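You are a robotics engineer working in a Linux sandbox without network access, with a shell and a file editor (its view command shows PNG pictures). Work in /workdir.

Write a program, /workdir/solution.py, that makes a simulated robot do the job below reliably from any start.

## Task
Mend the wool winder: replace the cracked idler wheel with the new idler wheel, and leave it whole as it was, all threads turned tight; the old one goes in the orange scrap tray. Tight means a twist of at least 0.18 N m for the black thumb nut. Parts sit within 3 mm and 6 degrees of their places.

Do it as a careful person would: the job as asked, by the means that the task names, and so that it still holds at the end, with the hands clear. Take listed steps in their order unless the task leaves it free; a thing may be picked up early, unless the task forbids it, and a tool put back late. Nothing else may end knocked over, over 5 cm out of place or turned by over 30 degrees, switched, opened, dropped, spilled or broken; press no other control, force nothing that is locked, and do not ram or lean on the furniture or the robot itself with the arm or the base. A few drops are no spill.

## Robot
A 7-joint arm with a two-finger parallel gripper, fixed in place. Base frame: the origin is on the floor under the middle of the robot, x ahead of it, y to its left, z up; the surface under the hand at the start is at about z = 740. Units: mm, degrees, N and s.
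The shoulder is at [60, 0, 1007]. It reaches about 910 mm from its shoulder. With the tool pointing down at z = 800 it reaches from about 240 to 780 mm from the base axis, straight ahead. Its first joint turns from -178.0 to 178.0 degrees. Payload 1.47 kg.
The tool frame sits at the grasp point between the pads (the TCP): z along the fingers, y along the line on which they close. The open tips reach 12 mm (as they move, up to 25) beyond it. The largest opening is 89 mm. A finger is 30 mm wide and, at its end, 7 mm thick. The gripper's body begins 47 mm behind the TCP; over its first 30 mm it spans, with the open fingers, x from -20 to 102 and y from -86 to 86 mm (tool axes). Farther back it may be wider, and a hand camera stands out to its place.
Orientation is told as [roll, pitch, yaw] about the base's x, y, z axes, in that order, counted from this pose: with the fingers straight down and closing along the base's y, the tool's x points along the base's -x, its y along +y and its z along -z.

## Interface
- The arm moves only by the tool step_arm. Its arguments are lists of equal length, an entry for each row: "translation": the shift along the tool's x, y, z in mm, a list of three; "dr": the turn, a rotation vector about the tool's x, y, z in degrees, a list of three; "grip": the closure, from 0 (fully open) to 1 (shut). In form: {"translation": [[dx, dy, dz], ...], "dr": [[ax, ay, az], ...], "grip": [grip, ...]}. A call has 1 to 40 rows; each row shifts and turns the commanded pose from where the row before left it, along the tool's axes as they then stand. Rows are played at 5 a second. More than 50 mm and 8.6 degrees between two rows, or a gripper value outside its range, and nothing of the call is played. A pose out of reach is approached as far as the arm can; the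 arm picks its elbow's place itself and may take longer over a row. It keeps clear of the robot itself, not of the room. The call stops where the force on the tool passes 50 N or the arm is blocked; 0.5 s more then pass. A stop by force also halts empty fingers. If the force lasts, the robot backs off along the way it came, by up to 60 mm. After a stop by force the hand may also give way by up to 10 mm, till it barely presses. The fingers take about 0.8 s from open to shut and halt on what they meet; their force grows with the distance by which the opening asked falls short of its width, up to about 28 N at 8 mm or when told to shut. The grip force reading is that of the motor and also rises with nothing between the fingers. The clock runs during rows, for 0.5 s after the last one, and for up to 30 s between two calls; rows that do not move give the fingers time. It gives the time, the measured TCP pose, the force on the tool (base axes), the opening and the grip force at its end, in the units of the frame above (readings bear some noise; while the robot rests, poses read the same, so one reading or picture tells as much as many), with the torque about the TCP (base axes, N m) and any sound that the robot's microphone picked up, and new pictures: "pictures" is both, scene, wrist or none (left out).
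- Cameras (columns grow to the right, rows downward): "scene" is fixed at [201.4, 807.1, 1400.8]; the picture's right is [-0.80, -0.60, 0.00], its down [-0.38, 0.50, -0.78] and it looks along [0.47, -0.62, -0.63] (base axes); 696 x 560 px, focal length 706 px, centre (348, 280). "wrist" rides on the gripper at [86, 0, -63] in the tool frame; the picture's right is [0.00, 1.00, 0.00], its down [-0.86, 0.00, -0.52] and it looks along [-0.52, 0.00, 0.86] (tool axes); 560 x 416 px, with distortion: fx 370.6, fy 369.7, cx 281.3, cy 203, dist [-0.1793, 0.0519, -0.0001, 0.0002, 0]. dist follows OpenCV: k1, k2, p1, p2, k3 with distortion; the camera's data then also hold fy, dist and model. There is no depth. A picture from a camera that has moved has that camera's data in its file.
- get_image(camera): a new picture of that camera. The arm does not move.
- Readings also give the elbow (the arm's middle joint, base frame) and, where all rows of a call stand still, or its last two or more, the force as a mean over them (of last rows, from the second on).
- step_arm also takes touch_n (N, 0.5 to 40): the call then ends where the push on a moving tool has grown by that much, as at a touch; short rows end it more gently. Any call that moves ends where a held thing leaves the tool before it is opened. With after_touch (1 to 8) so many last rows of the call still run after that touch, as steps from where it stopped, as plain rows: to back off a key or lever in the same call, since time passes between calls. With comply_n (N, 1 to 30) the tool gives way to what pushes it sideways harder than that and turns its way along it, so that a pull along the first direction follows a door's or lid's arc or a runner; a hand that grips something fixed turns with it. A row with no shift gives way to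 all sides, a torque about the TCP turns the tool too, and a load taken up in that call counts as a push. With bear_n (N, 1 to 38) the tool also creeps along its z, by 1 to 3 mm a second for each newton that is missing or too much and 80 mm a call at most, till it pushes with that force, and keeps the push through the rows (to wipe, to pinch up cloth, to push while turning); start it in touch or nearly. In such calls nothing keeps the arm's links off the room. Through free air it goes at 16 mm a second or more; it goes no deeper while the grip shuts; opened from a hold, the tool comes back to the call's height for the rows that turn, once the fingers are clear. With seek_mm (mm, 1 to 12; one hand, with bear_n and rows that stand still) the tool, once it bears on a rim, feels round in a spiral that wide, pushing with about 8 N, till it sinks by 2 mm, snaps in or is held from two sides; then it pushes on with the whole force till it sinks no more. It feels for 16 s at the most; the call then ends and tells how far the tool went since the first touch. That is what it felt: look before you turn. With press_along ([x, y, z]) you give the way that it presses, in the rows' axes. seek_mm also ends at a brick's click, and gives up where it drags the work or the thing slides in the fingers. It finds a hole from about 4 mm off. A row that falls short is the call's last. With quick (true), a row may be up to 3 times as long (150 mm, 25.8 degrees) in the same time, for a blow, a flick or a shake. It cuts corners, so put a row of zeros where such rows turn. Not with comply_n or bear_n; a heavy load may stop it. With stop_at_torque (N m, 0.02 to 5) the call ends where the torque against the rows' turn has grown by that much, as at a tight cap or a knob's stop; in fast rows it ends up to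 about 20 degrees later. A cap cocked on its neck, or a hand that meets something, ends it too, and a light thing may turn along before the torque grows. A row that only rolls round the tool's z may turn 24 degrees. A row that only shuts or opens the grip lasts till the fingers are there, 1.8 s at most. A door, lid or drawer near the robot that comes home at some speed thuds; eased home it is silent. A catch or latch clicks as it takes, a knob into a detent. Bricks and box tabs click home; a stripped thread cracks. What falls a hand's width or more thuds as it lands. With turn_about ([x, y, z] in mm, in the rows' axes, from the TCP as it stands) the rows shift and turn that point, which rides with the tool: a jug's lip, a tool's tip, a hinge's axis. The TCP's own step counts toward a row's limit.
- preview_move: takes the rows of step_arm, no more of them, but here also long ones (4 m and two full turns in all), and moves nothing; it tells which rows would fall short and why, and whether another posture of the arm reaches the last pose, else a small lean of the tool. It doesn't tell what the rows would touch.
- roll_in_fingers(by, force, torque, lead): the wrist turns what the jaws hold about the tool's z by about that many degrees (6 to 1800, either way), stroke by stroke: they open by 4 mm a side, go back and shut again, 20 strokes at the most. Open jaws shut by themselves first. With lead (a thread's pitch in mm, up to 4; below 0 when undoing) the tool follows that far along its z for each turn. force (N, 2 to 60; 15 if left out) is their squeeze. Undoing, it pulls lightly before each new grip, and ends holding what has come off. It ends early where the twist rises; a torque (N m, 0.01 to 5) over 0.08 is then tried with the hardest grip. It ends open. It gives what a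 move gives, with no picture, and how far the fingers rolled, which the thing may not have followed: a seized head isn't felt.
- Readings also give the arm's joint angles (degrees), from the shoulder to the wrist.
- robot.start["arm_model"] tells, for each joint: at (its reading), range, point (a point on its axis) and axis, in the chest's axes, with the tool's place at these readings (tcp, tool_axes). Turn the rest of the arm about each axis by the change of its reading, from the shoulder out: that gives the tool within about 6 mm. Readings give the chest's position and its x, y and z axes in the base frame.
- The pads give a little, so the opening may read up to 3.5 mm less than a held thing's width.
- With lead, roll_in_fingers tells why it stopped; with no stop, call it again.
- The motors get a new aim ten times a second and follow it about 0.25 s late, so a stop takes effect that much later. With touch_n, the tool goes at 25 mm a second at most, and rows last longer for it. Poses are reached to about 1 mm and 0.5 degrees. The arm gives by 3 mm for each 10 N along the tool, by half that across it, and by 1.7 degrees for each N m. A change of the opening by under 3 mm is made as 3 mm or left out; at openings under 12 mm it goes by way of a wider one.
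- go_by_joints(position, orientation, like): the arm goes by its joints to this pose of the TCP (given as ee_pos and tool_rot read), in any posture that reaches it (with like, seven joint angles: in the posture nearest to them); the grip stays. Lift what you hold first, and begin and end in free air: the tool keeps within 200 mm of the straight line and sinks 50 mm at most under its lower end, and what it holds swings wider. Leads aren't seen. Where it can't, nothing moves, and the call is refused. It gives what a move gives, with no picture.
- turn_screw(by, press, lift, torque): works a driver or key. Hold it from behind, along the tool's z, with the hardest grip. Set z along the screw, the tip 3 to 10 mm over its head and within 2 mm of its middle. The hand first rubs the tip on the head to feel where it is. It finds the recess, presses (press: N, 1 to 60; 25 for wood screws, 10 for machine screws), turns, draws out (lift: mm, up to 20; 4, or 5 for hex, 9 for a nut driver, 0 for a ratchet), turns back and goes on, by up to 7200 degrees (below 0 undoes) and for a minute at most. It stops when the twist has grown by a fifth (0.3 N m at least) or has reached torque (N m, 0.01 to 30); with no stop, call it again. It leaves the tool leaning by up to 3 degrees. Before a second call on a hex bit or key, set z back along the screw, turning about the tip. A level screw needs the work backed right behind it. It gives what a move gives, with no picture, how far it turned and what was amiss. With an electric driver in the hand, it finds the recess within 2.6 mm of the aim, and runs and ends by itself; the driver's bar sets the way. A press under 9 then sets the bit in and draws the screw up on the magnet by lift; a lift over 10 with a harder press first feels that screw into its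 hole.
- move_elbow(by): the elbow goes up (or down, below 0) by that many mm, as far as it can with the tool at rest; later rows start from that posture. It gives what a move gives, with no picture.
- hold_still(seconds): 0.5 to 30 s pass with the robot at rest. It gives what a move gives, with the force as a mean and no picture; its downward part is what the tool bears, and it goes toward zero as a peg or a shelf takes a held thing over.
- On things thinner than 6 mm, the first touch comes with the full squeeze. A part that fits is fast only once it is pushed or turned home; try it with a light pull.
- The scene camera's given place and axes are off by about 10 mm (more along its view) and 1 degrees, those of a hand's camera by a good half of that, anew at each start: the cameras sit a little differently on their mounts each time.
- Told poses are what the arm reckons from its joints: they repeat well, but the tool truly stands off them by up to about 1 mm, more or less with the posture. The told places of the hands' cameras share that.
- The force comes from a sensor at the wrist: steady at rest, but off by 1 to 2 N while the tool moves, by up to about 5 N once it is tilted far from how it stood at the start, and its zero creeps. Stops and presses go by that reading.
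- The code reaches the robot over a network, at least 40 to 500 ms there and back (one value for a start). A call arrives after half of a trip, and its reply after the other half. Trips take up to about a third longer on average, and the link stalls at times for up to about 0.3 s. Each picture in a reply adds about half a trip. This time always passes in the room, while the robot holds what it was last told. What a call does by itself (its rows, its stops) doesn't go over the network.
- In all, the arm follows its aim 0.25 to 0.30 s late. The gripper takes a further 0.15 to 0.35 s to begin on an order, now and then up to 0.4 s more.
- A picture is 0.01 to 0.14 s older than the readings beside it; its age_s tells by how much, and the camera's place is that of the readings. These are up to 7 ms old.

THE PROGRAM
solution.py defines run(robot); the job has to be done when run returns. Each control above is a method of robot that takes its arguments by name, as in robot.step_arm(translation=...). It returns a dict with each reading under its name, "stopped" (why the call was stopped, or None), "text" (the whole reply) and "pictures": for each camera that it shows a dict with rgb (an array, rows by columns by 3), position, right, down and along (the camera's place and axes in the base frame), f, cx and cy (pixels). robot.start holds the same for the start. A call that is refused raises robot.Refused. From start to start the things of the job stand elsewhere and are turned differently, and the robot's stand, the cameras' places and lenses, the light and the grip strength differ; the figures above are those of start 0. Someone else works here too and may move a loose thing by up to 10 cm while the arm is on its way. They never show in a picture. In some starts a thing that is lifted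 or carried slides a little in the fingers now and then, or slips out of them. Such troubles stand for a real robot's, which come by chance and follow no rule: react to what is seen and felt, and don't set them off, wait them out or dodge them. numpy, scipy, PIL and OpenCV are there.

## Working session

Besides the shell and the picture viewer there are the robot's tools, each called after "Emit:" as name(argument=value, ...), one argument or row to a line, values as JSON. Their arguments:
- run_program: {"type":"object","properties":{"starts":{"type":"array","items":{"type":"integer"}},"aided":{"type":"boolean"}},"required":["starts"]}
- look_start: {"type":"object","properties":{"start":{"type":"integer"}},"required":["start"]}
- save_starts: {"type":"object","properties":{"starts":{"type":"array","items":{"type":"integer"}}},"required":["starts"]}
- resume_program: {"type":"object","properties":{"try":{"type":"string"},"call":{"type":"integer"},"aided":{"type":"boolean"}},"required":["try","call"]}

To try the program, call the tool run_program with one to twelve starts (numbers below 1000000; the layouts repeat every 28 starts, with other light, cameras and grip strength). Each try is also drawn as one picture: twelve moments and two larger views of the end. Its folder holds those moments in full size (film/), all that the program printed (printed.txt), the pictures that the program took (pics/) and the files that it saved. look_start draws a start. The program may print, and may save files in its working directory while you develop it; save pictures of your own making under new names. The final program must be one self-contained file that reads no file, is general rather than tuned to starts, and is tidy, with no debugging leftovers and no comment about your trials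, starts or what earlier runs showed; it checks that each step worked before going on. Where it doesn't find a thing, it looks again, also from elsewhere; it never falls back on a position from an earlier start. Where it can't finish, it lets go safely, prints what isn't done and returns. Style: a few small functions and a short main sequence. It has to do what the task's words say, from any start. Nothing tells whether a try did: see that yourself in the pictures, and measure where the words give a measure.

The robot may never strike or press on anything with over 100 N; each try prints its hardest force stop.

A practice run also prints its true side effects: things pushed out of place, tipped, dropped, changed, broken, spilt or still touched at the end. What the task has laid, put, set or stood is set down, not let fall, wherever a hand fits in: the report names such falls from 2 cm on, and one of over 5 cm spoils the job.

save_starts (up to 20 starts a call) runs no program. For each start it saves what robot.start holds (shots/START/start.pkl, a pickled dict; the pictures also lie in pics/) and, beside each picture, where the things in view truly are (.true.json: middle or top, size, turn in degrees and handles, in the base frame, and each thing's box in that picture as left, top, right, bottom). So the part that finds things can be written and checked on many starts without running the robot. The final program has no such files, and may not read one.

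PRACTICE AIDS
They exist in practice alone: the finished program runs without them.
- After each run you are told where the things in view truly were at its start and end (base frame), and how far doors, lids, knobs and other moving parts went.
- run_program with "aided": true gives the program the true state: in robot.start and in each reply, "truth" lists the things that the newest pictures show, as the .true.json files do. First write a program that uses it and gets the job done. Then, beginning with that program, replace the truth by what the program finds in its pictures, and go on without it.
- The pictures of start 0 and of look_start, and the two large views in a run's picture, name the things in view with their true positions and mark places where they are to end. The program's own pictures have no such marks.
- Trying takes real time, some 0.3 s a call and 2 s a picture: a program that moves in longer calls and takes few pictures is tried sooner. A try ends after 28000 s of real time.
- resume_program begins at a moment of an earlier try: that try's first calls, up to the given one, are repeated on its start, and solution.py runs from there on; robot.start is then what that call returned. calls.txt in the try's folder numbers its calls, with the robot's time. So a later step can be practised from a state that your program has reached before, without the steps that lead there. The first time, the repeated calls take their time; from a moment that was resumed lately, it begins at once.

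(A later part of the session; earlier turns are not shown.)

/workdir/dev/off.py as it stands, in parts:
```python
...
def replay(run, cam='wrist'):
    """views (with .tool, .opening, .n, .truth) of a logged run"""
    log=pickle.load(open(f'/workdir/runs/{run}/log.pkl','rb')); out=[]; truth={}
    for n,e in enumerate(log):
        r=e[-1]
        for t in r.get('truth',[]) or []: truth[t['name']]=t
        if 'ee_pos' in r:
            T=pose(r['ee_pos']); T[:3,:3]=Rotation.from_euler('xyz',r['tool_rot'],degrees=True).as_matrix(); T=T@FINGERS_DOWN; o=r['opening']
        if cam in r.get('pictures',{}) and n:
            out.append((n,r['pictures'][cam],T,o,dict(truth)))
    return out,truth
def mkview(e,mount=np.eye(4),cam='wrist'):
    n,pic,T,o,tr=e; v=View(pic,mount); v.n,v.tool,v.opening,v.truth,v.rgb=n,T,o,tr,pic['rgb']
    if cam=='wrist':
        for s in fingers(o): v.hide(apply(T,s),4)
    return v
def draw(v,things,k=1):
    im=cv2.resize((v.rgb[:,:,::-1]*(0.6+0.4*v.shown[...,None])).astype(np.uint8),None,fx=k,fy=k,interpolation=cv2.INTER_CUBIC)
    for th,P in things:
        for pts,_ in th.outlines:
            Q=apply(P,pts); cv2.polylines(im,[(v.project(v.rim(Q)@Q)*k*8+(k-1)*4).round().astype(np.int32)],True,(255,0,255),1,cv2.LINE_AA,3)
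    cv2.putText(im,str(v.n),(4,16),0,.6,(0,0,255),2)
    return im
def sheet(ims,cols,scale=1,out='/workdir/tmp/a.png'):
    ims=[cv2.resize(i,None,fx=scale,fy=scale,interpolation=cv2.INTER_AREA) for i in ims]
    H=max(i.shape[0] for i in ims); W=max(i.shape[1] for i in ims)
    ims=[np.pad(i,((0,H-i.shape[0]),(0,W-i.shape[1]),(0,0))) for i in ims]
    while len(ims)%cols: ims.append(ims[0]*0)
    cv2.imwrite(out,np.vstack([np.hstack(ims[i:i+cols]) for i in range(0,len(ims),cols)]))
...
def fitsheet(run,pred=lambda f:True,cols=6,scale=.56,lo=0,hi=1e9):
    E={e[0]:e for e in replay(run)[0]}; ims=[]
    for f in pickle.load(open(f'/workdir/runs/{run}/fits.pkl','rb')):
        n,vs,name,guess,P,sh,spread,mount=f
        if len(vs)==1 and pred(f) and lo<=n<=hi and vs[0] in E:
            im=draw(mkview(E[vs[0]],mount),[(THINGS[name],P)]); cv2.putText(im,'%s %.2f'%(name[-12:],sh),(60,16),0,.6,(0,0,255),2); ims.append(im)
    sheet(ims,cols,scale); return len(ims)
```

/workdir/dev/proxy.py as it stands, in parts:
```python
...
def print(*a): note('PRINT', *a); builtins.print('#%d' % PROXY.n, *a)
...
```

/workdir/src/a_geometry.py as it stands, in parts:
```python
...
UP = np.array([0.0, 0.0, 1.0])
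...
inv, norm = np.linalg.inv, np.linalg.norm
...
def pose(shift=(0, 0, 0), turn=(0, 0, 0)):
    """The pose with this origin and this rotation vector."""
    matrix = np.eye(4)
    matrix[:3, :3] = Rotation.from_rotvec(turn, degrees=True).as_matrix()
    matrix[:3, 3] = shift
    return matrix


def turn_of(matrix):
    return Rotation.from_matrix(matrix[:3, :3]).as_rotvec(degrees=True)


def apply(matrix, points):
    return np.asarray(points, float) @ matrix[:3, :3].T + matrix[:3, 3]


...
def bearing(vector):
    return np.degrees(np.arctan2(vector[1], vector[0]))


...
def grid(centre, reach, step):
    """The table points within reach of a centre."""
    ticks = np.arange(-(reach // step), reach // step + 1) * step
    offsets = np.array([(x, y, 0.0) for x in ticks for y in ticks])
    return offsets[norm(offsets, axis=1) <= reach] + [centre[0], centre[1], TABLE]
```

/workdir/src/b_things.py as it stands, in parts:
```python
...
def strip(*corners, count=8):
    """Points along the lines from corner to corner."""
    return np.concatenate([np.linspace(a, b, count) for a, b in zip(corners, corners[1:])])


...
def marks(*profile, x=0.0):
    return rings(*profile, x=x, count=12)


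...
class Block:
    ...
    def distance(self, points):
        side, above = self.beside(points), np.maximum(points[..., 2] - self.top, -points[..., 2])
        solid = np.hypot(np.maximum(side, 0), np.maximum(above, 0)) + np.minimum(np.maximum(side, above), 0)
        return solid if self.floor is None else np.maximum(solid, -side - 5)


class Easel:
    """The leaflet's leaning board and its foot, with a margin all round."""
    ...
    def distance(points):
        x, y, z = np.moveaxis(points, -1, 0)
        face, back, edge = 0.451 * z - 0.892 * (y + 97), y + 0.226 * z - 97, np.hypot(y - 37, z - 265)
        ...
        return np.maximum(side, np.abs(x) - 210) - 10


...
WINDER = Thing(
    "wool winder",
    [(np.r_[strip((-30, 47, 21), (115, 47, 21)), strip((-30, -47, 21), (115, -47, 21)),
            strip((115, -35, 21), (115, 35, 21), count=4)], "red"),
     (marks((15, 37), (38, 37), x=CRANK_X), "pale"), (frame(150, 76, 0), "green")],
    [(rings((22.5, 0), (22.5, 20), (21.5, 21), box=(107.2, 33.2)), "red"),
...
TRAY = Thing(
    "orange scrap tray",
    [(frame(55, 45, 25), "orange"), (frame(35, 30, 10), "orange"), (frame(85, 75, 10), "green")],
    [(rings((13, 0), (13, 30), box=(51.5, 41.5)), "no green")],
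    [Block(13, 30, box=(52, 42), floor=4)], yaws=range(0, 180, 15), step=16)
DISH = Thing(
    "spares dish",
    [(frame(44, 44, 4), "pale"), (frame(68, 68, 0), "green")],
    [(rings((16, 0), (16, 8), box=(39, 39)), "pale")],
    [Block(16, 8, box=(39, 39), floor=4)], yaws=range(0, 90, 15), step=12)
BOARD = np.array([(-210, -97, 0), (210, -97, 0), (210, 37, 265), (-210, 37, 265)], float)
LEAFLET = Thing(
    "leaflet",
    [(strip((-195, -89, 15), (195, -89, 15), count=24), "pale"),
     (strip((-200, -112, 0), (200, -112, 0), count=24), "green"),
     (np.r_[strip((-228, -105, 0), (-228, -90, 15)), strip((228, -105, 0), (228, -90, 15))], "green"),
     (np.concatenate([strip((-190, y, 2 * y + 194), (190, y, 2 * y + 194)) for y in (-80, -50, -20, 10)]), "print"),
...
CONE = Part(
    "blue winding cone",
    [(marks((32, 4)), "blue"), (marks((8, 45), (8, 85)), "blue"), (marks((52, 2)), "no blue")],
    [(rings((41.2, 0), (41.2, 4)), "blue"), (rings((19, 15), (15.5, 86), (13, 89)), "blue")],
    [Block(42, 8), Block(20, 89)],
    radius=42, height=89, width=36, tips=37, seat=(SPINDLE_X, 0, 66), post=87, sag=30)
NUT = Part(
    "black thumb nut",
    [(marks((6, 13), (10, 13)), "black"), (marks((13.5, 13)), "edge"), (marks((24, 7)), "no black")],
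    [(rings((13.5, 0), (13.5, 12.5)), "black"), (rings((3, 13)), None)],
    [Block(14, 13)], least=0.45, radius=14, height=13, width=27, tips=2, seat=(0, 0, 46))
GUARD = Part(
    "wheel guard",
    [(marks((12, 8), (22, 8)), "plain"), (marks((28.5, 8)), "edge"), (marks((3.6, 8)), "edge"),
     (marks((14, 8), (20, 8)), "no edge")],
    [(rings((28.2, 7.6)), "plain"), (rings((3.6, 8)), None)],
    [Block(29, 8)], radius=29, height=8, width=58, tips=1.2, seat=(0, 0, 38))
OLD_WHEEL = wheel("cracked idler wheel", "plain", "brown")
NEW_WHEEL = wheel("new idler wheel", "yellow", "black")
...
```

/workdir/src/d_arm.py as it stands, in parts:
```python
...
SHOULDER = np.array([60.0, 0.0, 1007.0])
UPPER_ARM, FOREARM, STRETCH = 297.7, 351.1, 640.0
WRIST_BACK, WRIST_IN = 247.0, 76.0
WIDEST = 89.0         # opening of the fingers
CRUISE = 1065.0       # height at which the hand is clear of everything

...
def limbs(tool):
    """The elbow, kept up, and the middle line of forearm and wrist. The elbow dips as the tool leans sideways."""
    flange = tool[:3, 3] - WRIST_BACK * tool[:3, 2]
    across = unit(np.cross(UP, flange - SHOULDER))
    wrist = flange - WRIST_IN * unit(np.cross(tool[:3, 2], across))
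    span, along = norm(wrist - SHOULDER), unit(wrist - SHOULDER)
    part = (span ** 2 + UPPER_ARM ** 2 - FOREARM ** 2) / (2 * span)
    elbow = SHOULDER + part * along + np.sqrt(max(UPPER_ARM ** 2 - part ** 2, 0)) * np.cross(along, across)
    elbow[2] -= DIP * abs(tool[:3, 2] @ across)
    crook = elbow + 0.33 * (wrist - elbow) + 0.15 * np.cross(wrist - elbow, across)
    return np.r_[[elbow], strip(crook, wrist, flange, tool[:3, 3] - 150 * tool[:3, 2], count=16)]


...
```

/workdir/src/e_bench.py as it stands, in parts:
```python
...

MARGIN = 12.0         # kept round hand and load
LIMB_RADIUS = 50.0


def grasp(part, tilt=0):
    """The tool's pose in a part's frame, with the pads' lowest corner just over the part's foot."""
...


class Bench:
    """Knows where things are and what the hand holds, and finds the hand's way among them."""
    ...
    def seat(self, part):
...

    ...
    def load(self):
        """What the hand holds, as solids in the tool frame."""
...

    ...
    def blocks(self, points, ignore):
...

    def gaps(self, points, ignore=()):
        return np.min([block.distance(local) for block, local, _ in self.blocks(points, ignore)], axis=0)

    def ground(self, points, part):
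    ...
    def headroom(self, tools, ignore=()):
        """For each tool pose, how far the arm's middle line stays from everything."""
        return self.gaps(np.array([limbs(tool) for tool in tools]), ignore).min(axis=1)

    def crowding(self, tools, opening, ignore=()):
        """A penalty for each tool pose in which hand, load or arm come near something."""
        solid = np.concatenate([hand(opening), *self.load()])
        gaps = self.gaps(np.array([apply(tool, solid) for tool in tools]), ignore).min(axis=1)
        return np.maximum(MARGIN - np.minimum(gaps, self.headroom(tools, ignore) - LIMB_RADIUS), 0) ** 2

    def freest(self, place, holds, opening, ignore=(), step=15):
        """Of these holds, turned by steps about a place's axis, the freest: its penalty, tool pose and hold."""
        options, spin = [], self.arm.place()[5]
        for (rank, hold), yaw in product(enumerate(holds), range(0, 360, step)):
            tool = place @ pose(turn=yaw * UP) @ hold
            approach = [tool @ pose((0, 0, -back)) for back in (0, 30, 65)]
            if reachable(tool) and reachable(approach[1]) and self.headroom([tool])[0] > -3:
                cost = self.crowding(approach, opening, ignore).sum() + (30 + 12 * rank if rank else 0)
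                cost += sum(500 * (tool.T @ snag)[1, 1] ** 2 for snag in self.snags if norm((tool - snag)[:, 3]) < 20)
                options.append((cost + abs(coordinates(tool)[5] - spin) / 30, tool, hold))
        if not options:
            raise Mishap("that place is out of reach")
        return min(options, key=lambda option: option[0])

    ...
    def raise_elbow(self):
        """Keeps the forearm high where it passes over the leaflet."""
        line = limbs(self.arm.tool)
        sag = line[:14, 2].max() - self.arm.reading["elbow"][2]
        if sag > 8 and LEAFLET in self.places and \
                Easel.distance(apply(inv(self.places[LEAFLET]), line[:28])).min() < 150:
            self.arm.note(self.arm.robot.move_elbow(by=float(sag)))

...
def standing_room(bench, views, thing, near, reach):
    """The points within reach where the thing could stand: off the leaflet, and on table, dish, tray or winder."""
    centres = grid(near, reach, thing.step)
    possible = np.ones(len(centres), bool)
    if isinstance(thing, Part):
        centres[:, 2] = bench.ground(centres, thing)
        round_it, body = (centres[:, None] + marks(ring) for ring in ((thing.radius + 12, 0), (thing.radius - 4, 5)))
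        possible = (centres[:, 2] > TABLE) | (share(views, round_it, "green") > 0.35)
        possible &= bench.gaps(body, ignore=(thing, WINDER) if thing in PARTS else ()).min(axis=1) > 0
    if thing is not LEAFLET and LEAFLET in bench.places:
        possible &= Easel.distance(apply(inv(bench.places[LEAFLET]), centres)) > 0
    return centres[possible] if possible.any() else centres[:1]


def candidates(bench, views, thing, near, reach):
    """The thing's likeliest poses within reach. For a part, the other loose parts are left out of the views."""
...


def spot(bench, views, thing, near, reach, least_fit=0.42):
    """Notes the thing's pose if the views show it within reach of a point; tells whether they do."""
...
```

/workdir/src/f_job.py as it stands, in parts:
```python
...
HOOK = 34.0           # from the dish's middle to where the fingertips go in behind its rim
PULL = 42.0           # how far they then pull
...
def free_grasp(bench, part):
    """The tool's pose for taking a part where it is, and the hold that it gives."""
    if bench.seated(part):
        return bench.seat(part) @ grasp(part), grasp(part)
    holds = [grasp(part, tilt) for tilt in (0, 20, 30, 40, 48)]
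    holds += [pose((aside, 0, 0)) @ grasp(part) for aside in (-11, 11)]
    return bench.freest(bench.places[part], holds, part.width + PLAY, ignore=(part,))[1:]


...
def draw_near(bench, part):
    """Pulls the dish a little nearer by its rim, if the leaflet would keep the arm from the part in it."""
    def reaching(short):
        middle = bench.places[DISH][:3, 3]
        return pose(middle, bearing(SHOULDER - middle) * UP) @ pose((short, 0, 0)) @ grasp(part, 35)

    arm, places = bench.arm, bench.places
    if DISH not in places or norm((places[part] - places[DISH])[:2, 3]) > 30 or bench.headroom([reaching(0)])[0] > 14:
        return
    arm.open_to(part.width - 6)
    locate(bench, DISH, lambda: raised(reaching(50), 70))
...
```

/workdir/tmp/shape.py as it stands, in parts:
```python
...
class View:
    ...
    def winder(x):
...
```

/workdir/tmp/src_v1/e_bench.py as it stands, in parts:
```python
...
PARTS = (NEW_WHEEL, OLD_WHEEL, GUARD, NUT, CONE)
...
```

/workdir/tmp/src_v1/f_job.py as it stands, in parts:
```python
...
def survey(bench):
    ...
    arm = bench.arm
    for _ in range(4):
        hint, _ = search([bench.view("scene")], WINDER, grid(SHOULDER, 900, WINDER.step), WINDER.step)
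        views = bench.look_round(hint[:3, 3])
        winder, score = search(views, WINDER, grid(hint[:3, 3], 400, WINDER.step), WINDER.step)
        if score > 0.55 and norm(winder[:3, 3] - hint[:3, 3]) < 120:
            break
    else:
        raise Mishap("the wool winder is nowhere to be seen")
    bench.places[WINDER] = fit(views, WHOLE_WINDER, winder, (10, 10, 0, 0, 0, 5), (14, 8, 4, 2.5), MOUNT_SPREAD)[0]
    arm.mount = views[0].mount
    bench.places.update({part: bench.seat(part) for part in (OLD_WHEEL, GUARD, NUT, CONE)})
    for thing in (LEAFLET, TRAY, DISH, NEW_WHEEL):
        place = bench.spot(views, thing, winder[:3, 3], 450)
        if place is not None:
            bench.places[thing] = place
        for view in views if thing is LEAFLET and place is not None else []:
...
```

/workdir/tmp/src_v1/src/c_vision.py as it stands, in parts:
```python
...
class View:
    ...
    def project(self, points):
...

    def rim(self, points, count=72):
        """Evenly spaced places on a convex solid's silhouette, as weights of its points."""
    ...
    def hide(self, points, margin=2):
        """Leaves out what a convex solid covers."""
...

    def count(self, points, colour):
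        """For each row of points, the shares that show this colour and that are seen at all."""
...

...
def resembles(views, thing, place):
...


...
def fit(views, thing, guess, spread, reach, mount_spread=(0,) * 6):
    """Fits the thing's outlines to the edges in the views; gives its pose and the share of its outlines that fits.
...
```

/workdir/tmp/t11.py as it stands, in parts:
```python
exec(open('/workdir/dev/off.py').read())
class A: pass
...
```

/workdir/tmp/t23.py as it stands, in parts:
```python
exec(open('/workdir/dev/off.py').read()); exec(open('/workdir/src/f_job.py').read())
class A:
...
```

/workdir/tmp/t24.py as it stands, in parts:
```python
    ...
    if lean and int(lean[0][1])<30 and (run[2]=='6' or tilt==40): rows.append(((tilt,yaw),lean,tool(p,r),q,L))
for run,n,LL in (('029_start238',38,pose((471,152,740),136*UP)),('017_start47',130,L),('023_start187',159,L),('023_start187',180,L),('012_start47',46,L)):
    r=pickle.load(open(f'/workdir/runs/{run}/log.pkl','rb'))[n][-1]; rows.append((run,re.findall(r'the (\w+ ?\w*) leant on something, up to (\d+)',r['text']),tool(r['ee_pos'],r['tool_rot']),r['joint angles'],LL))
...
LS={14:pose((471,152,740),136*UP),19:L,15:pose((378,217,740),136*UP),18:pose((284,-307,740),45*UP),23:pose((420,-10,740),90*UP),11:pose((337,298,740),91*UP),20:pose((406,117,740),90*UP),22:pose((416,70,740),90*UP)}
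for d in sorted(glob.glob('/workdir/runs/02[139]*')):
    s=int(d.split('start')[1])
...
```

```bash
cd /workdir && python3 - <<'E'
def sub(f, a, b):
    s = open('src/' + f).read(); assert s.count(a) == 1, (f, a, s.count(a)); open('src/' + f, 'w').write(s.replace(a, b))
sub('d_arm.py', 'elbow[2] -= DIP *', 'elbow[2] -= 30 *')
sub('d_arm.py', '''WRIST_BACK, WRIST_IN = 247.0, 76.0
''', '''WRIST_BACK, WRIST_IN = 247.0, 76.0
ELBOW_RADIUS, LIMB_RADIUS = 85.0, 47.0
''')
sub('e_bench.py', '''MARGIN = 12.0         # kept round hand and load
LIMB_RADIUS = 50.0
''', '''MARGIN = 12.0         # kept round hand and load
LIMB_MARGIN = 30.0    # kept round the arm
TILTS = (0, 20, 30, 40, 48)
''')
sub('e_bench.py', '''        """For each tool pose, how far the arm's middle line stays from everything."""
        return self.gaps(np.array([limbs(tool) for tool in tools]), ignore).min(axis=1)
''', '''        """For each tool pose, how far the arm stays from everything."""
        gaps = self.gaps(np.array([limbs(tool) for tool in tools]), ignore)
        return np.minimum(gaps[:, 0] - ELBOW_RADIUS, gaps.min(axis=1) - LIMB_RADIUS)
''')
sub('e_bench.py', '''np.maximum(MARGIN - np.minimum(gaps, self.headroom(tools, ignore) - LIMB_RADIUS), 0) ** 2''',
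    '''np.maximum(MARGIN - gaps, LIMB_MARGIN - self.headroom(tools, ignore)).clip(0) ** 2''')
sub('e_bench.py', 'self.headroom([tool])[0] > -3', 'self.headroom([tool], ignore)[0] > -6')
sub('e_bench.py', '''        sag = line[:14, 2].max() - self.arm.reading["elbow"][2]
        if sag > 8 and LEAFLET in self.places and \\
                Easel.distance(apply(inv(self.places[LEAFLET]), line[:28])).min() < 150:
''', '''        sag = line[0, 2] - self.arm.reading["elbow"][2]
        if sag > 8 and LEAFLET in self.places and \\
                Easel.distance(apply(inv(self.places[LEAFLET]), line[:17])).min() < 190:
''')
sub('e_bench.py', '''        return np.min([block.distance(local) for block, local, _ in self.blocks(points, ignore)], axis=0)
''', '''        distances = [block.distance(local) for block, local, _ in self.blocks(points, ignore)]
        return np.min([np.full(points.shape[:-1], np.inf), *distances], axis=0)
''')
sub('e_bench.py', '''    """The points within reach where the thing could stand: off the leaflet, and on table, dish, tray or winder."""
    centres = grid(near, reach, thing.step)
    possible = np.ones(len(centres), bool)
''', '''    """The points within reach where the thing could stand; a part may also be on dish, tray or winder."""
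    centres = grid(near, reach, thing.step)
''')
sub('e_bench.py', '''    if thing is not LEAFLET and LEAFLET in bench.places:
        possible &= Easel.distance(apply(inv(bench.places[LEAFLET]), centres)) > 0
''', '''    else:
        possible = bench.gaps(centres + 5 * UP, ignore=(thing, TRAY, DISH, *PARTS)) > 0
''')
sub('f_job.py', 'for tilt in (0, 20, 30, 40, 48)]', 'for tilt in TILTS]')
sub('f_job.py', '''    def reaching(short):
        middle = bench.places[DISH][:3, 3]
        return pose(middle, bearing(SHOULDER - middle) * UP) @ pose((short, 0, 0)) @ grasp(part, 35)

    arm, places = bench.arm, bench.places
    if DISH not in places or norm((places[part] - places[DISH])[:2, 3]) > 30 or bench.headroom([reaching(0)])[0] > 14:
        return
''', '''    def reaching(short, tilt=33):
        middle = bench.places[DISH][:3, 3]
        return pose(middle, bearing(SHOULDER - middle) * UP) @ pose((short, 0, 0)) @ grasp(part, tilt)

    arm = bench.arm
    if DISH not in bench.places or norm((bench.places[part] - bench.places[DISH])[:2, 3]) > 30:
        return
    enough = min(bench.headroom([reaching(HOOK), reaching(HOOK + PULL)]).min(), 6)
    if bench.headroom([reaching(0, tilt) for tilt in TILTS]).max() > enough:
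        return
''')
E
cat tmp/t11.py | head -30
cat > tmp/t26.py <<'E'
exec(open('/workdir/dev/off.py').read()); exec(open('/workdir/src/f_job.py').read())
import os
class A:
    opening=40
    def place(s): return np.zeros(6)
for d in sorted(glob.glob('/workdir/runs/02[139]*'),key=lambda d:int(d.split('start')[1])%28):
    run=d.split('/')[-1]; E={e[0]:e for e in replay(run)[0]}; F=pickle.load(open(d+'/fits.pkl','rb'))
    f=[f for f in F if f[2]=='leaflet'][0]; w=[g for g in F if g[2]=='wool winder'][:2]
    b=Bench(A()); b.places[WINDER]=w[1][4]; b.places.update({p:b.seat(p) for p in (OLD_WHEEL,GUARD,NUT,CONE)})
    V=[mkview(E[i],f[7]) for i in f[1]]
    c=[(round(g[5],2),round(float(resembles(V,LEAFLET,g[4])),2),round(norm((g[4]-f[4])[:3,3]))) for g in F if g[2]=='leaflet']
    hint=w[0][3][:3,3]; spot(b,V,LEAFLET,hint,450)
    for v in V: v.hide(apply(b.places[LEAFLET],BOARD)); v.mount=w[1][7]
    r=[spot(b,V,t,hint,450) and b.places[t][:3,3].round().astype(int).tolist() for t in (TRAY,DISH,NEW_WHEEL)]
    h=''
    if r[1]:
        m=b.places[DISH][:3,3]; R=lambda s,t=33: pose(m,bearing(SHOULDER-m)*UP)@pose((s,0,0))@grasp(NEW_WHEEL,t)
        h='%.0f %.0f'%(b.headroom([R(0,t) for t in TILTS]).max(),b.headroom([R(34),R(76)]).min())
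    print(run[9:],int(run[9:])%28,'leaf',*map(float,max(c[:2])[:2]),'other',*map(float,max(c[2:],key=lambda x:x[0]*(x[2]>30))),r[1:],h)
E
python3 tmp/t26.py
```

```text
exec(open('/workdir/dev/off.py').read())
class A: pass
def bench_at(run,n):
    F=pickle.load(open(f'/workdir/runs/{run}/fits.pkl','rb')); b=Bench(A()); mount=np.eye(4)
    for f in F:
        if f[0]<=n:
            mount=f[7]
            if f[5]>0.5 and f[2] in ('wool winder','leaflet','spares dish','orange scrap tray','new idler wheel'): b.places[THINGS[f[2]]]=f[4]
    for p in (OLD_WHEEL,GUARD): b.places[p]=b.seat(p)
    return b,mount
ims=[]
for run,ly in (('018_start72',TOPPLED[NUT]),('018_start81',TOPPLED[NUT]),('018_start73',TOPPLED[CONE])):
    E={e[0]:e for e in replay(run)[0]}
    F=[f for f in pickle.load(open(f'/workdir/runs/{run}/fits.pkl','rb')) if f[2]==ly.part.name and len(f[1])==4]
    sets=sorted({tuple(f[1]) for f in F})[:4]
    for k,vs in enumerate(sets):
        b,m=bench_at(run,vs[0]); V=[mkview(E[i],m) for i in vs]
        for v in V: v.hide(apply(b.places[LEAFLET],BOARD))
        c=np.mean([v.tool[:3,3] for v in V],axis=0); t=time.time()
        r0=spot(b,V,ly.part,c,450); t1=time.time()
        g,s=search(V,ly,candidates(b,V,ly,c,250)); P,ft=fit(V,ly,g,(10,10,0,0,0,6),4)
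        print(run,vs,r0,'search %.2f fit %.2f like %.2f'%(s,ft,likeness(V,ly,P[None,:3,3],bearing(P[:,0]))[0]),g[:3,3],round(bearing(g[:,0])),P[:3,3],round(bearing(P[:,0])),V[0].truth[ly.part.name]['centre'],'%.1f %.1f'%(t1-t,time.time()-t1))
        if k==0:
            for v in V:
                im=draw(v,[(ly,P)],3); x,y=(v.project(P[:3,3])*3).astype(int); r=90 if ly.part is NUT else 180
                im=np.pad(im,((200,200),(200,200),(0,0)))[y+200-r:y+200+r,x+200-r:x+200+r]
                ims.append(cv2.resize(im,(240,240)) if im.size else np.zeros((240,240,3),np.uint8))
sheet(ims,4)
141 1 leaf 0.78 0.78 other 0.59 0.71 187.0 [[581, 473, 740], [583, 469, 744]] 110 111
142 2 leaf 0.77 0.71 other 0.43 0.72 78.0 [[610, 643, 740], [612, 637, 744]] 110 109
143 3 leaf 0.74 0.8 other 0.52 0.7 65.0 [[587, 263, 740], [584, 257, 744]] 110 107
145 5 leaf 0.69 0.79 other 0.43 0.76 81.0 [[617, 530, 740], [617, 525, 744]] 110 107
146 6 leaf 0.81 0.77 other 0.6 0.75 85.0 [[637, 591, 740], [636, 591, 744]] 110 90
147 7 leaf 0.87 0.69 other 0.4 0.76 248.0 [[652, 333, 740], [652, 333, 744]] 110 107
149 9 leaf 0.71 0.87 other 0.52 0.73 270.0 [[628, 538, 740], [628, 535, 744]] 110 101
150 10 leaf 0.72 0.86 other 0.44 0.76 89.0 [[628, 584, 740], [628, 582, 744]] 110 62
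179 11 leaf 0.78 0.71 other 0.45 0.7 190.0 [[627, -101, 740], [625, -96, 744]] 110 78
152 12 leaf 0.77 0.74 other 0.52 0.68 78.0 [[698, 461, 740], [699, 458, 744]] 110 107
153 13 leaf 0.7 0.83 other 0.52 0.73 81.0 [[612, 579, 740], [613, 574, 744]] 110 108
238 14 leaf 0.64 0.74 other 0.49 0.68 179.0 [[817, 160, 740], [817, 160, 744]] 15 -36
182 14 leaf 0.84 0.87 other 0.54 0.76 295.0 [[817, 157, 740], [815, 156, 744]] 15 -36
183 15 leaf 0.73 0.85 other 0.5 0.72 244.0 [[780, 206, 740], [777, 211, 744]] 44 -14
156 16 leaf 0.69 0.86 other 0.52 0.76 81.0 [[568, 610, 740], [568, 604, 744]] 110 108
157 17 leaf 0.8 0.87 other 0.51 0.75 85.0 [[648, 545, 740], [648, 545, 744]] 110 91
186 18 leaf 0.71 0.77 other 0.57 0.73 272.0 [[253, -662, 740], [257, -659, 744]] 47 -62
187 19 leaf 0.69 0.62 other 0.63 0.72 281.0 [[859, 240, 740], [854, 243, 744]] -2 14
243 19 leaf 0.71 0.72 other 0.44 0.74 279.0 [[859, 240, 740], [855, 242, 744]] -1 14
215 19 leaf 0.67 0.78 other 0.63 0.76 296.0 [[861, 237, 740], [855, 240, 744]] -2 19
187 19 leaf 0.69 0.63 other 0.72 0.73 285.0 [[859, 241, 740], False] 73 76
188 20 leaf 0.9 0.87 other 0.48 0.73 128.0 [[679, -130, 740], [679, -124, 744]] 86 -44
189 21 leaf 0.72 0.77 other 0.57 0.74 70.0 [[602, 566, 740], [602, 565, 744]] 110 93
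190 22 leaf 0.79 0.86 other 0.41 0.74 163.0 [[636, -197, 740], [635, -192, 744]] 86 -79
191 23 leaf 0.73 0.79 other 0.73 0.75 275.0 [[753, -214, 740], [751, -210, 744]] 61 16
192 24 leaf 0.81 0.77 other 0.52 0.71 78.0 [[600, 474, 740], [602, 468, 744]] 110 110
193 25 leaf 0.81 0.75 other 0.5 0.73 84.0 [[562, 521, 740], [562, 517, 744]] 110 107
195 27 leaf 0.81 0.87 other 0.57 0.69 291.0 [[634, 649, 740], [634, 643, 744]] 110 107
```

```bash
cd /workdir && grep -E "leaflet" runs/023_start187/log.txt runs/023_start191/log.txt | cut -d: -f2 | cut -c1-70; cat > tmp/t27.py <<'E'
exec(open('/workdir/dev/off.py').read())
ims=[]
for run in ('023_start187','023_start191','029_start215'):
    E={e[0]:e for e in replay(run)[0]}; F=[f for f in pickle.load(open(f'/workdir/runs/{run}/fits.pkl','rb')) if f[2]=='leaflet']
    bad=max(F[2:],key=lambda f:f[5])
    for i in F[0][1]:
        v=mkview(E[i],F[0][7]); im=draw(v,[(LEAFLET,F[1][4])]); Q=apply(bad[4],BOARD); cv2.polylines(im,[v.project(v.rim(Q)@Q).round().astype(np.int32)],True,(255,0,0),2); ims.append(im)
sheet(ims,4,.62)
E
python3 tmp/t27.py
```

```text
      search leaflet 4 0.78 [421.3 162.7 740. ] 
      fit leaflet 4 0.64 [425.2 161.5 740. ] moved [-3.6 -1.8  0. ] [0
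      fit leaflet 4 0.69 [425.5 171.7 740. ] moved [ 3.2 -9.4  0. ] [ 
      fit leaflet 4 0.72 [156.7 257.3 740. ] moved [ 3.  -1.9  0. ] [ 
      fit leaflet 4 0.34 [405.4 182.7 740. ] moved [-1.1 -2.8  0. ] [ 
      fit leaflet 4 0.44 [470.9 121.8 740. ] moved [ 0.3 -2.4  0. ] [0
      fit leaflet 4 0.37 [455.9 116.8 740. ] moved [-1.9 -1.7  0. ] [ 
      fit leaflet 4 0.31 [288.8 280.3 740. ] moved [-1.2 -4.5  0. ] [ 
      SPOT leaflet True like 0.73 
      search leaflet 4 0.82 [410.2 -12.9 740. ] 
      fit leaflet 4 0.73 [413.9 -18.  740. ] moved [-5.  -3.7  0. ] [ 
      fit leaflet 4 0.70 [417.5 -10.3 740. ] moved [ 2.8 -7.2  0. ] [0
      fit leaflet 4 0.74 [410.   -9.1 740. ] moved [-1.6 -2.4  0. ] [0
      fit leaflet 4 0.52 [303.2 208.7 740. ] moved [-1.9 -1.3  0. ] [ 
      fit leaflet 4 0.73 [279.8 221.7 740. ] moved [-2.6 -1.4  0. ] [ 
      fit leaflet 4 0.42 [413.3 -52.5 740. ] moved [-2.2 -0.5  0. ] [0
      fit leaflet 4 0.35 [ 412.9 -123.8  740. ] moved [ 1.3 -2.6  0. ]
      SPOT leaflet True like 0.81 
```

View /workdir/tmp/a.png

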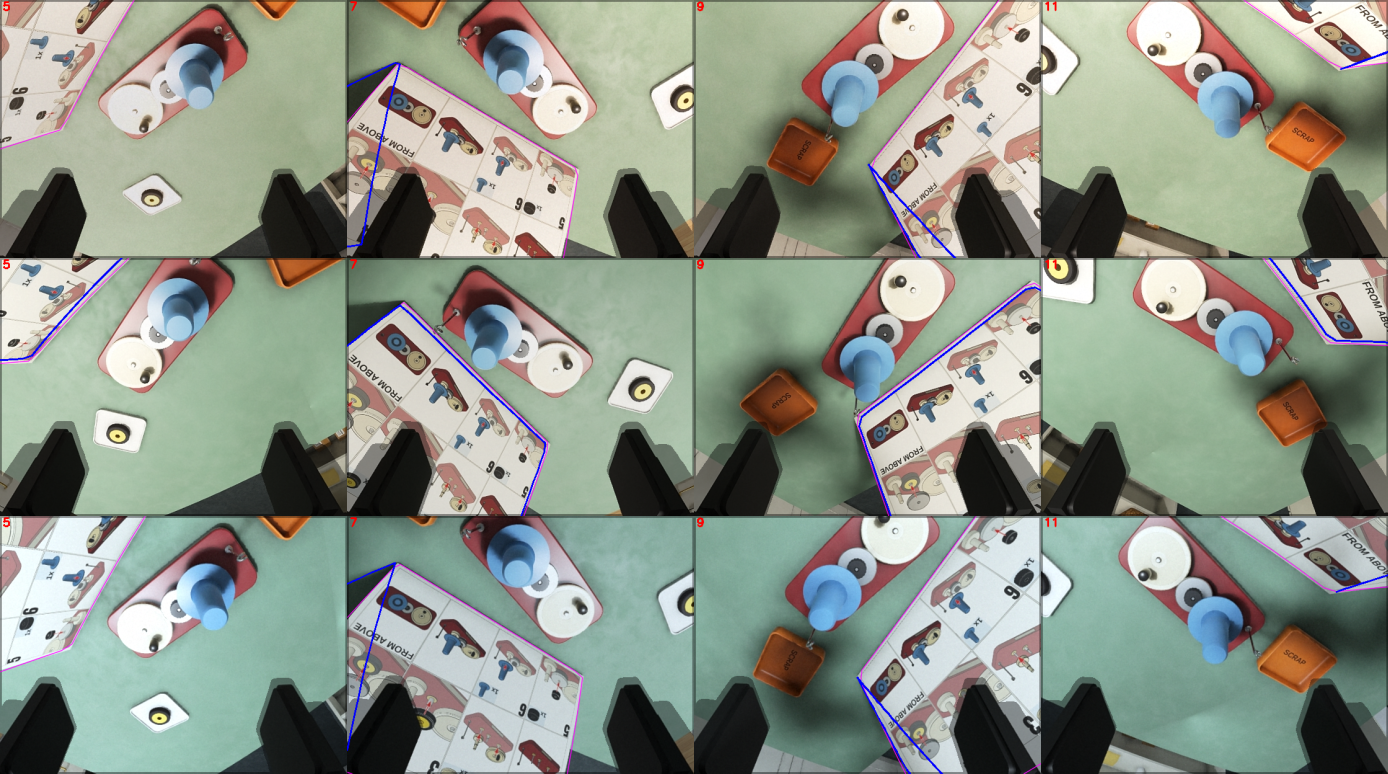

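```bash
cd /workdir && cat > tmp/t28.py <<'E'
exec(open('/workdir/dev/off.py').read())
import os
LS={14:(471,152,136),19:(427,173,136),15:(378,217,136),18:(284,-307,45),23:(420,-10,90),11:(337,298,91),20:(406,117,90),22:(416,70,90),21:(862,323,-97),24:(883,136,-89),25:(869,191,-89),27:(856,385,-89)}
class A: pass
sides=np.r_[strip((-245,-82,30),(-245,3,200)),strip((245,-82,30),(245,3,200))]
NEW=replace(LEAFLET,marks=LEAFLET.marks[:4]+[(sides,"no print")])
def like(V,th,P,prior):
    s=[]
    for pts,c in th.marks:
        m,n=np.sum([v.count(apply(P,pts)[None],c) for v in V],axis=0); s.append((m+.05)/(n+prior))
    return float(np.prod(s)**(1/len(s)))
seen=set()
for d in sorted(glob.glob('/workdir/runs/0[12]*'),key=lambda d:int(d.split('start')[1])%28):
    run=d.split('/')[-1]; s=int(run[9:])
    if s in seen or int(run[:3])<16 or not os.path.exists(d+'/log.pkl') or s%2!=int(sys.argv[1]): continue
    seen.add(s); E={e[0]:e for e in replay(run)[0]}; F=pickle.load(open(d+'/fits.pkl','rb'))
    f=[f for f in F if f[2]=='leaflet'][1]; w=[g for g in F if g[2]=='wool winder'][:2]
    b=Bench(A()); b.places[WINDER]=w[0][4]; V=[mkview(E[i],f[7]) for i in f[1]]
    T=pose((*LS[s%28][:2],740),LS[s%28][2]*UP) if s%28 in LS else f[4]
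    C=candidates(b,V,NEW,w[0][3][:3,3],450); far=[c for c in C if norm((c-T)[:3,3])>50]
    P,ft=fit(V,NEW,C[0],(10,10,0,0,0,6),14); P2,ft2=fit(V,NEW,P,(10,10,0,0,0,6),14)
    e=lambda P: np.r_[(inv(T)@P)[:2,3],turn_of(inv(T)@P)[2]].round().astype(int)
    print(s,s%28,e(C[0]),e(P),e(P2),'%.2f'%ft,*['| %.2f %.2f'%(like(V,NEW,P,p),max(like(V,NEW,c,p) for c in far)) for p in (.2,1)])
E
(python3 tmp/t28.py 0 > tmp/o0.txt &  python3 tmp/t28.py 1 > tmp/o1.txt; wait); cat tmp/o0.txt tmp/o1.txt | sort -k2 -n | sed 's/  */ /g'
```

```text
56 0 [-16 2 -4] [-8 0 0] [0 0 0] 0.67 | 0.87 0.76 | 0.68 0.59
84 0 [-16 1 -4] [0 0 0] [0 0 0] 0.76 | 0.84 0.72 | 0.64 0.54
141 1 [-14 2 -3] [-9 0 0] [0 0 0] 0.74 | 0.89 0.82 | 0.69 0.64
142 2 [-9 3 -3] [0 0 0] [0 0 0] 0.79 | 0.84 0.79 | 0.64 0.60
86 2 [-5 8 -2] [0 0 0] [0 0 0] 0.75 | 0.82 0.80 | 0.65 0.63
143 3 [9 0 4] [0 0 0] [0 0 0] 0.76 | 0.87 0.75 | 0.61 0.51
87 3 [-15 3 -3] [0 0 0] [0 0 0] 0.71 | 0.84 0.75 | 0.62 0.54
88 4 [-15 4 -2] [0 0 0] [0 0 0] 0.71 | 0.84 0.74 | 0.67 0.59
145 5 [-16 2 -4] [0 0 0] [0 0 0] 0.69 | 0.86 0.71 | 0.66 0.55
61 5 [-18 2 -3] [0 0 0] [0 0 0] 0.76 | 0.85 0.74 | 0.66 0.58
89 5 [-12 0 -3] [0 0 0] [0 0 0] 0.73 | 0.86 0.71 | 0.67 0.55
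146 6 [-16 3 -3] [0 0 0] [0 0 0] 0.76 | 0.82 0.73 | 0.61 0.55
62 6 [-15 3 -3] [0 0 0] [0 0 0] 0.78 | 0.83 0.76 | 0.63 0.58
90 6 [-19 1 -3] [0 0 0] [0 0 0] 0.75 | 0.82 0.74 | 0.63 0.56
147 7 [-13 2 -4] [0 0 0] [0 0 0] 0.87 | 0.86 0.76 | 0.64 0.56
63 7 [-13 0 -4] [0 0 0] [0 0 0] 0.80 | 0.83 0.75 | 0.62 0.55
91 7 [-14 0 -3] [0 0 0] [0 0 0] 0.66 | 0.88 0.76 | 0.68 0.59
64 8 [-17 3 -3] [0 0 0] [0 0 0] 0.62 | 0.85 0.73 | 0.67 0.57
149 9 [-13 5 -1] [0 0 0] [0 0 0] 0.70 | 0.85 0.73 | 0.64 0.55
65 9 [-6 2 -2] [0 0 0] [0 0 0] 0.72 | 0.85 0.73 | 0.66 0.55
150 10 [-22 2 -3] [-10 0 0] [0 0 0] 0.57 | 0.88 0.76 | 0.70 0.61
66 10 [-17 2 -3] [0 0 0] [0 0 0] 0.76 | 0.85 0.75 | 0.65 0.58
179 11 [-14 7 -3] [1 2 0] [1 2 0] 0.86 | 0.81 0.78 | 0.57 0.55
67 11 [-15 5 -3] [ 2 2 -1] [ 2 2 -1] 0.81 | 0.81 0.82 | 0.59 0.60
95 11 [-12 7 -3] [0 3 0] [0 3 0] 0.70 | 0.82 0.75 | 0.59 0.54
152 12 [-15 1 -4] [0 0 0] [0 0 0] 0.73 | 0.87 0.73 | 0.65 0.56
68 12 [-12 0 -3] [-10 0 0] [0 0 0] 0.78 | 0.86 0.77 | 0.65 0.58
153 13 [-17 3 -4] [0 0 0] [0 0 0] 0.65 | 0.85 0.73 | 0.66 0.57
69 13 [-16 3 -3] [0 0 0] [0 0 0] 0.71 | 0.85 0.72 | 0.64 0.56
182 14 [-13 2 -4] [ 1 1 -1] [ 1 1 -1] 0.59 | 0.87 0.71 | 0.67 0.54
238 14 [-14 4 -4] [0 2 0] [0 2 0] 0.64 | 0.87 0.74 | 0.67 0.57
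70 14 [-13 6 -3] [0 3 0] [0 3 0] 0.68 | 0.85 0.79 | 0.64 0.59
98 14 [-13 3 -3] [0 2 0] [1 2 0] 0.60 | 0.87 0.76 | 0.67 0.56
183 15 [-15 4 -3] [-1 2 0] [-1 2 0] 0.70 | 0.85 0.77 | 0.62 0.53
71 15 [-11 5 -4] [ 1 4 -1] [ 1 4 -1] 0.74 | 0.85 0.76 | 0.64 0.53
99 15 [-13 6 -4] [0 3 0] [0 3 0] 0.71 | 0.84 0.76 | 0.63 0.52
156 16 [-16 2 -3] [0 0 0] [0 0 0] 0.66 | 0.85 0.69 | 0.66 0.54
72 16 [-16 1 -4] [0 0 0] [0 0 0] 0.67 | 0.85 0.71 | 0.66 0.55
157 17 [-16 3 -3] [0 0 0] [0 0 0] 0.68 | 0.86 0.76 | 0.66 0.59
102 18 [-15 5 -3] [-2 1 0] [-2 1 0] 0.78 | 0.82 0.75 | 0.58 0.52
186 18 [-8 -6 1] [-2 4 0] [-2 4 0] 0.64 | 0.86 0.77 | 0.63 0.55
46 18 [-7 -5 1] [1 3 0] [1 3 0] 0.67 | 0.85 0.73 | 0.63 0.54
74 18 [-4 7 -3] [ 0 3 -1] [ 0 3 -1] 0.74 | 0.85 0.77 | 0.62 0.54
103 19 [-14 3 -5] [ 0 2 -1] [ 0 2 -1] 0.72 | 0.85 0.74 | 0.64 0.56
187 19 [-11 4 -3] [0 2 0] [0 2 0] 0.69 | 0.79 0.71 | 0.59 0.53
215 19 [-15 3 -4] [0 3 0] [1 3 0] 0.66 | 0.85 0.76 | 0.64 0.56
243 19 [-17 5 -4] [-2 3 0] [-2 3 0] 0.71 | 0.82 0.73 | 0.60 0.54
47 19 [-17 3 -4] [-2 0 0] [-2 0 0] 0.76 | 0.83 0.75 | 0.62 0.52
188 20 [-17 2 -3] [-13 1 0] [-3 1 0] 0.65 | 0.86 0.77 | 0.65 0.55
76 20 [-18 4 -3] [-11 3 0] [-1 3 0] 0.71 | 0.84 0.73 | 0.64 0.56
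189 21 [-15 3 -3] [2 2 0] [2 2 0] 0.82 | 0.85 0.73 | 0.64 0.55
106 22 [10 3 4] [-2 1 1] [-2 1 1] 0.64 | 0.86 0.78 | 0.66 0.57
190 22 [12 0 2] [0 2 0] [-1 2 0] 0.72 | 0.86 0.78 | 0.66 0.57
78 22 [-15 5 -3] [1 2 0] [1 2 0] 0.61 | 0.84 0.76 | 0.64 0.57
191 23 [-16 4 -3] [0 3 0] [0 2 0] 0.68 | 0.82 0.72 | 0.60 0.52
79 23 [-16 3 -2] [-3 2 0] [-3 2 0] 0.72 | 0.87 0.77 | 0.67 0.57
192 24 [-6 -6 0] [1 2 0] [1 2 0] 0.84 | 0.85 0.73 | 0.62 0.52
80 24 [-17 8 -3] [ 0 2 -1] [ 0 2 -1] 0.85 | 0.83 0.75 | 0.62 0.54
193 25 [-10 -6 -1] [ 0 4 -1] [ 0 4 -1] 0.86 | 0.82 0.84 | 0.56 0.61
53 25 [-15 5 -3] [0 4 0] [0 4 0] 0.71 | 0.85 0.76 | 0.65 0.57
82 26 [-12 0 -3] [0 0 0] [0 0 0] 0.69 | 0.86 0.75 | 0.67 0.57
195 27 [-13 7 -4] [ 0 3 -1] [ 0 3 -1] 0.61 | 0.85 0.72 | 0.68 0.57
```

```bash
cd /workdir && ls && ls src dev tmp | head -100 && wc -l src/*.py && cat dev/build.sh
```

```text
__pycache__
dev
pics
runs
shots
solution.py
src
start0
tmp
dev:
base.py
build.sh
common.py
drops.py
e1.py
e2.py
e3.py
e4.py
e5.py
e6.py
e7.py
e8.py
mont.py
off.py
proxy.py
shares.py
show.py
stat.py
topple.py
trouble.py
util.py
x1.py
x2.py
x3.py

src:
a_geometry.py
b_things.py
c_vision.py
d_arm.py
e_bench.py
f_job.py

tmp:
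a.png
cls.py
col.py
exp_nut.py
final_v1.py
geo.py
hand.py
leaf.pkl
lf.py
m0.npy
m_scene0.png
m_scene1.png
m_scene2.png
m_wrist0.png
m_wrist1.png
m_wrist2.png
mont.py
o0.txt
o1.txt
shape.py
src_ctx4
src_v1
t1.py
t10.py
t11.py
t12.py
t13.py
t14.py
t15.py
t2.py
t20.py
t21.py
t22.py
t23.py
t24.py
t25.py
t26.py
t27.py
t28.py
t3.py
t4.py
t5.py
t6.py
t7.py
t8.py
t9.py
tab.py
truth.txt
   74 src/a_geometry.py
  159 src/b_things.py
  206 src/c_vision.py
  161 src/d_arm.py
  274 src/e_bench.py
  329 src/f_job.py
 1203 total
#!/bin/bash
# build.sh [dev [drops|topple]]
cd /workdir; cat src/[a-z]_*.py > solution.py
if [ "$1" = dev ]; then cat dev/proxy.py >> solution.py; [ -n "$2" ] && cat dev/$2.py >> solution.py; echo 'run = wrap(run)' >> solution.py; fi
python3 -m py_compile solution.py && wc -l solution.py
```

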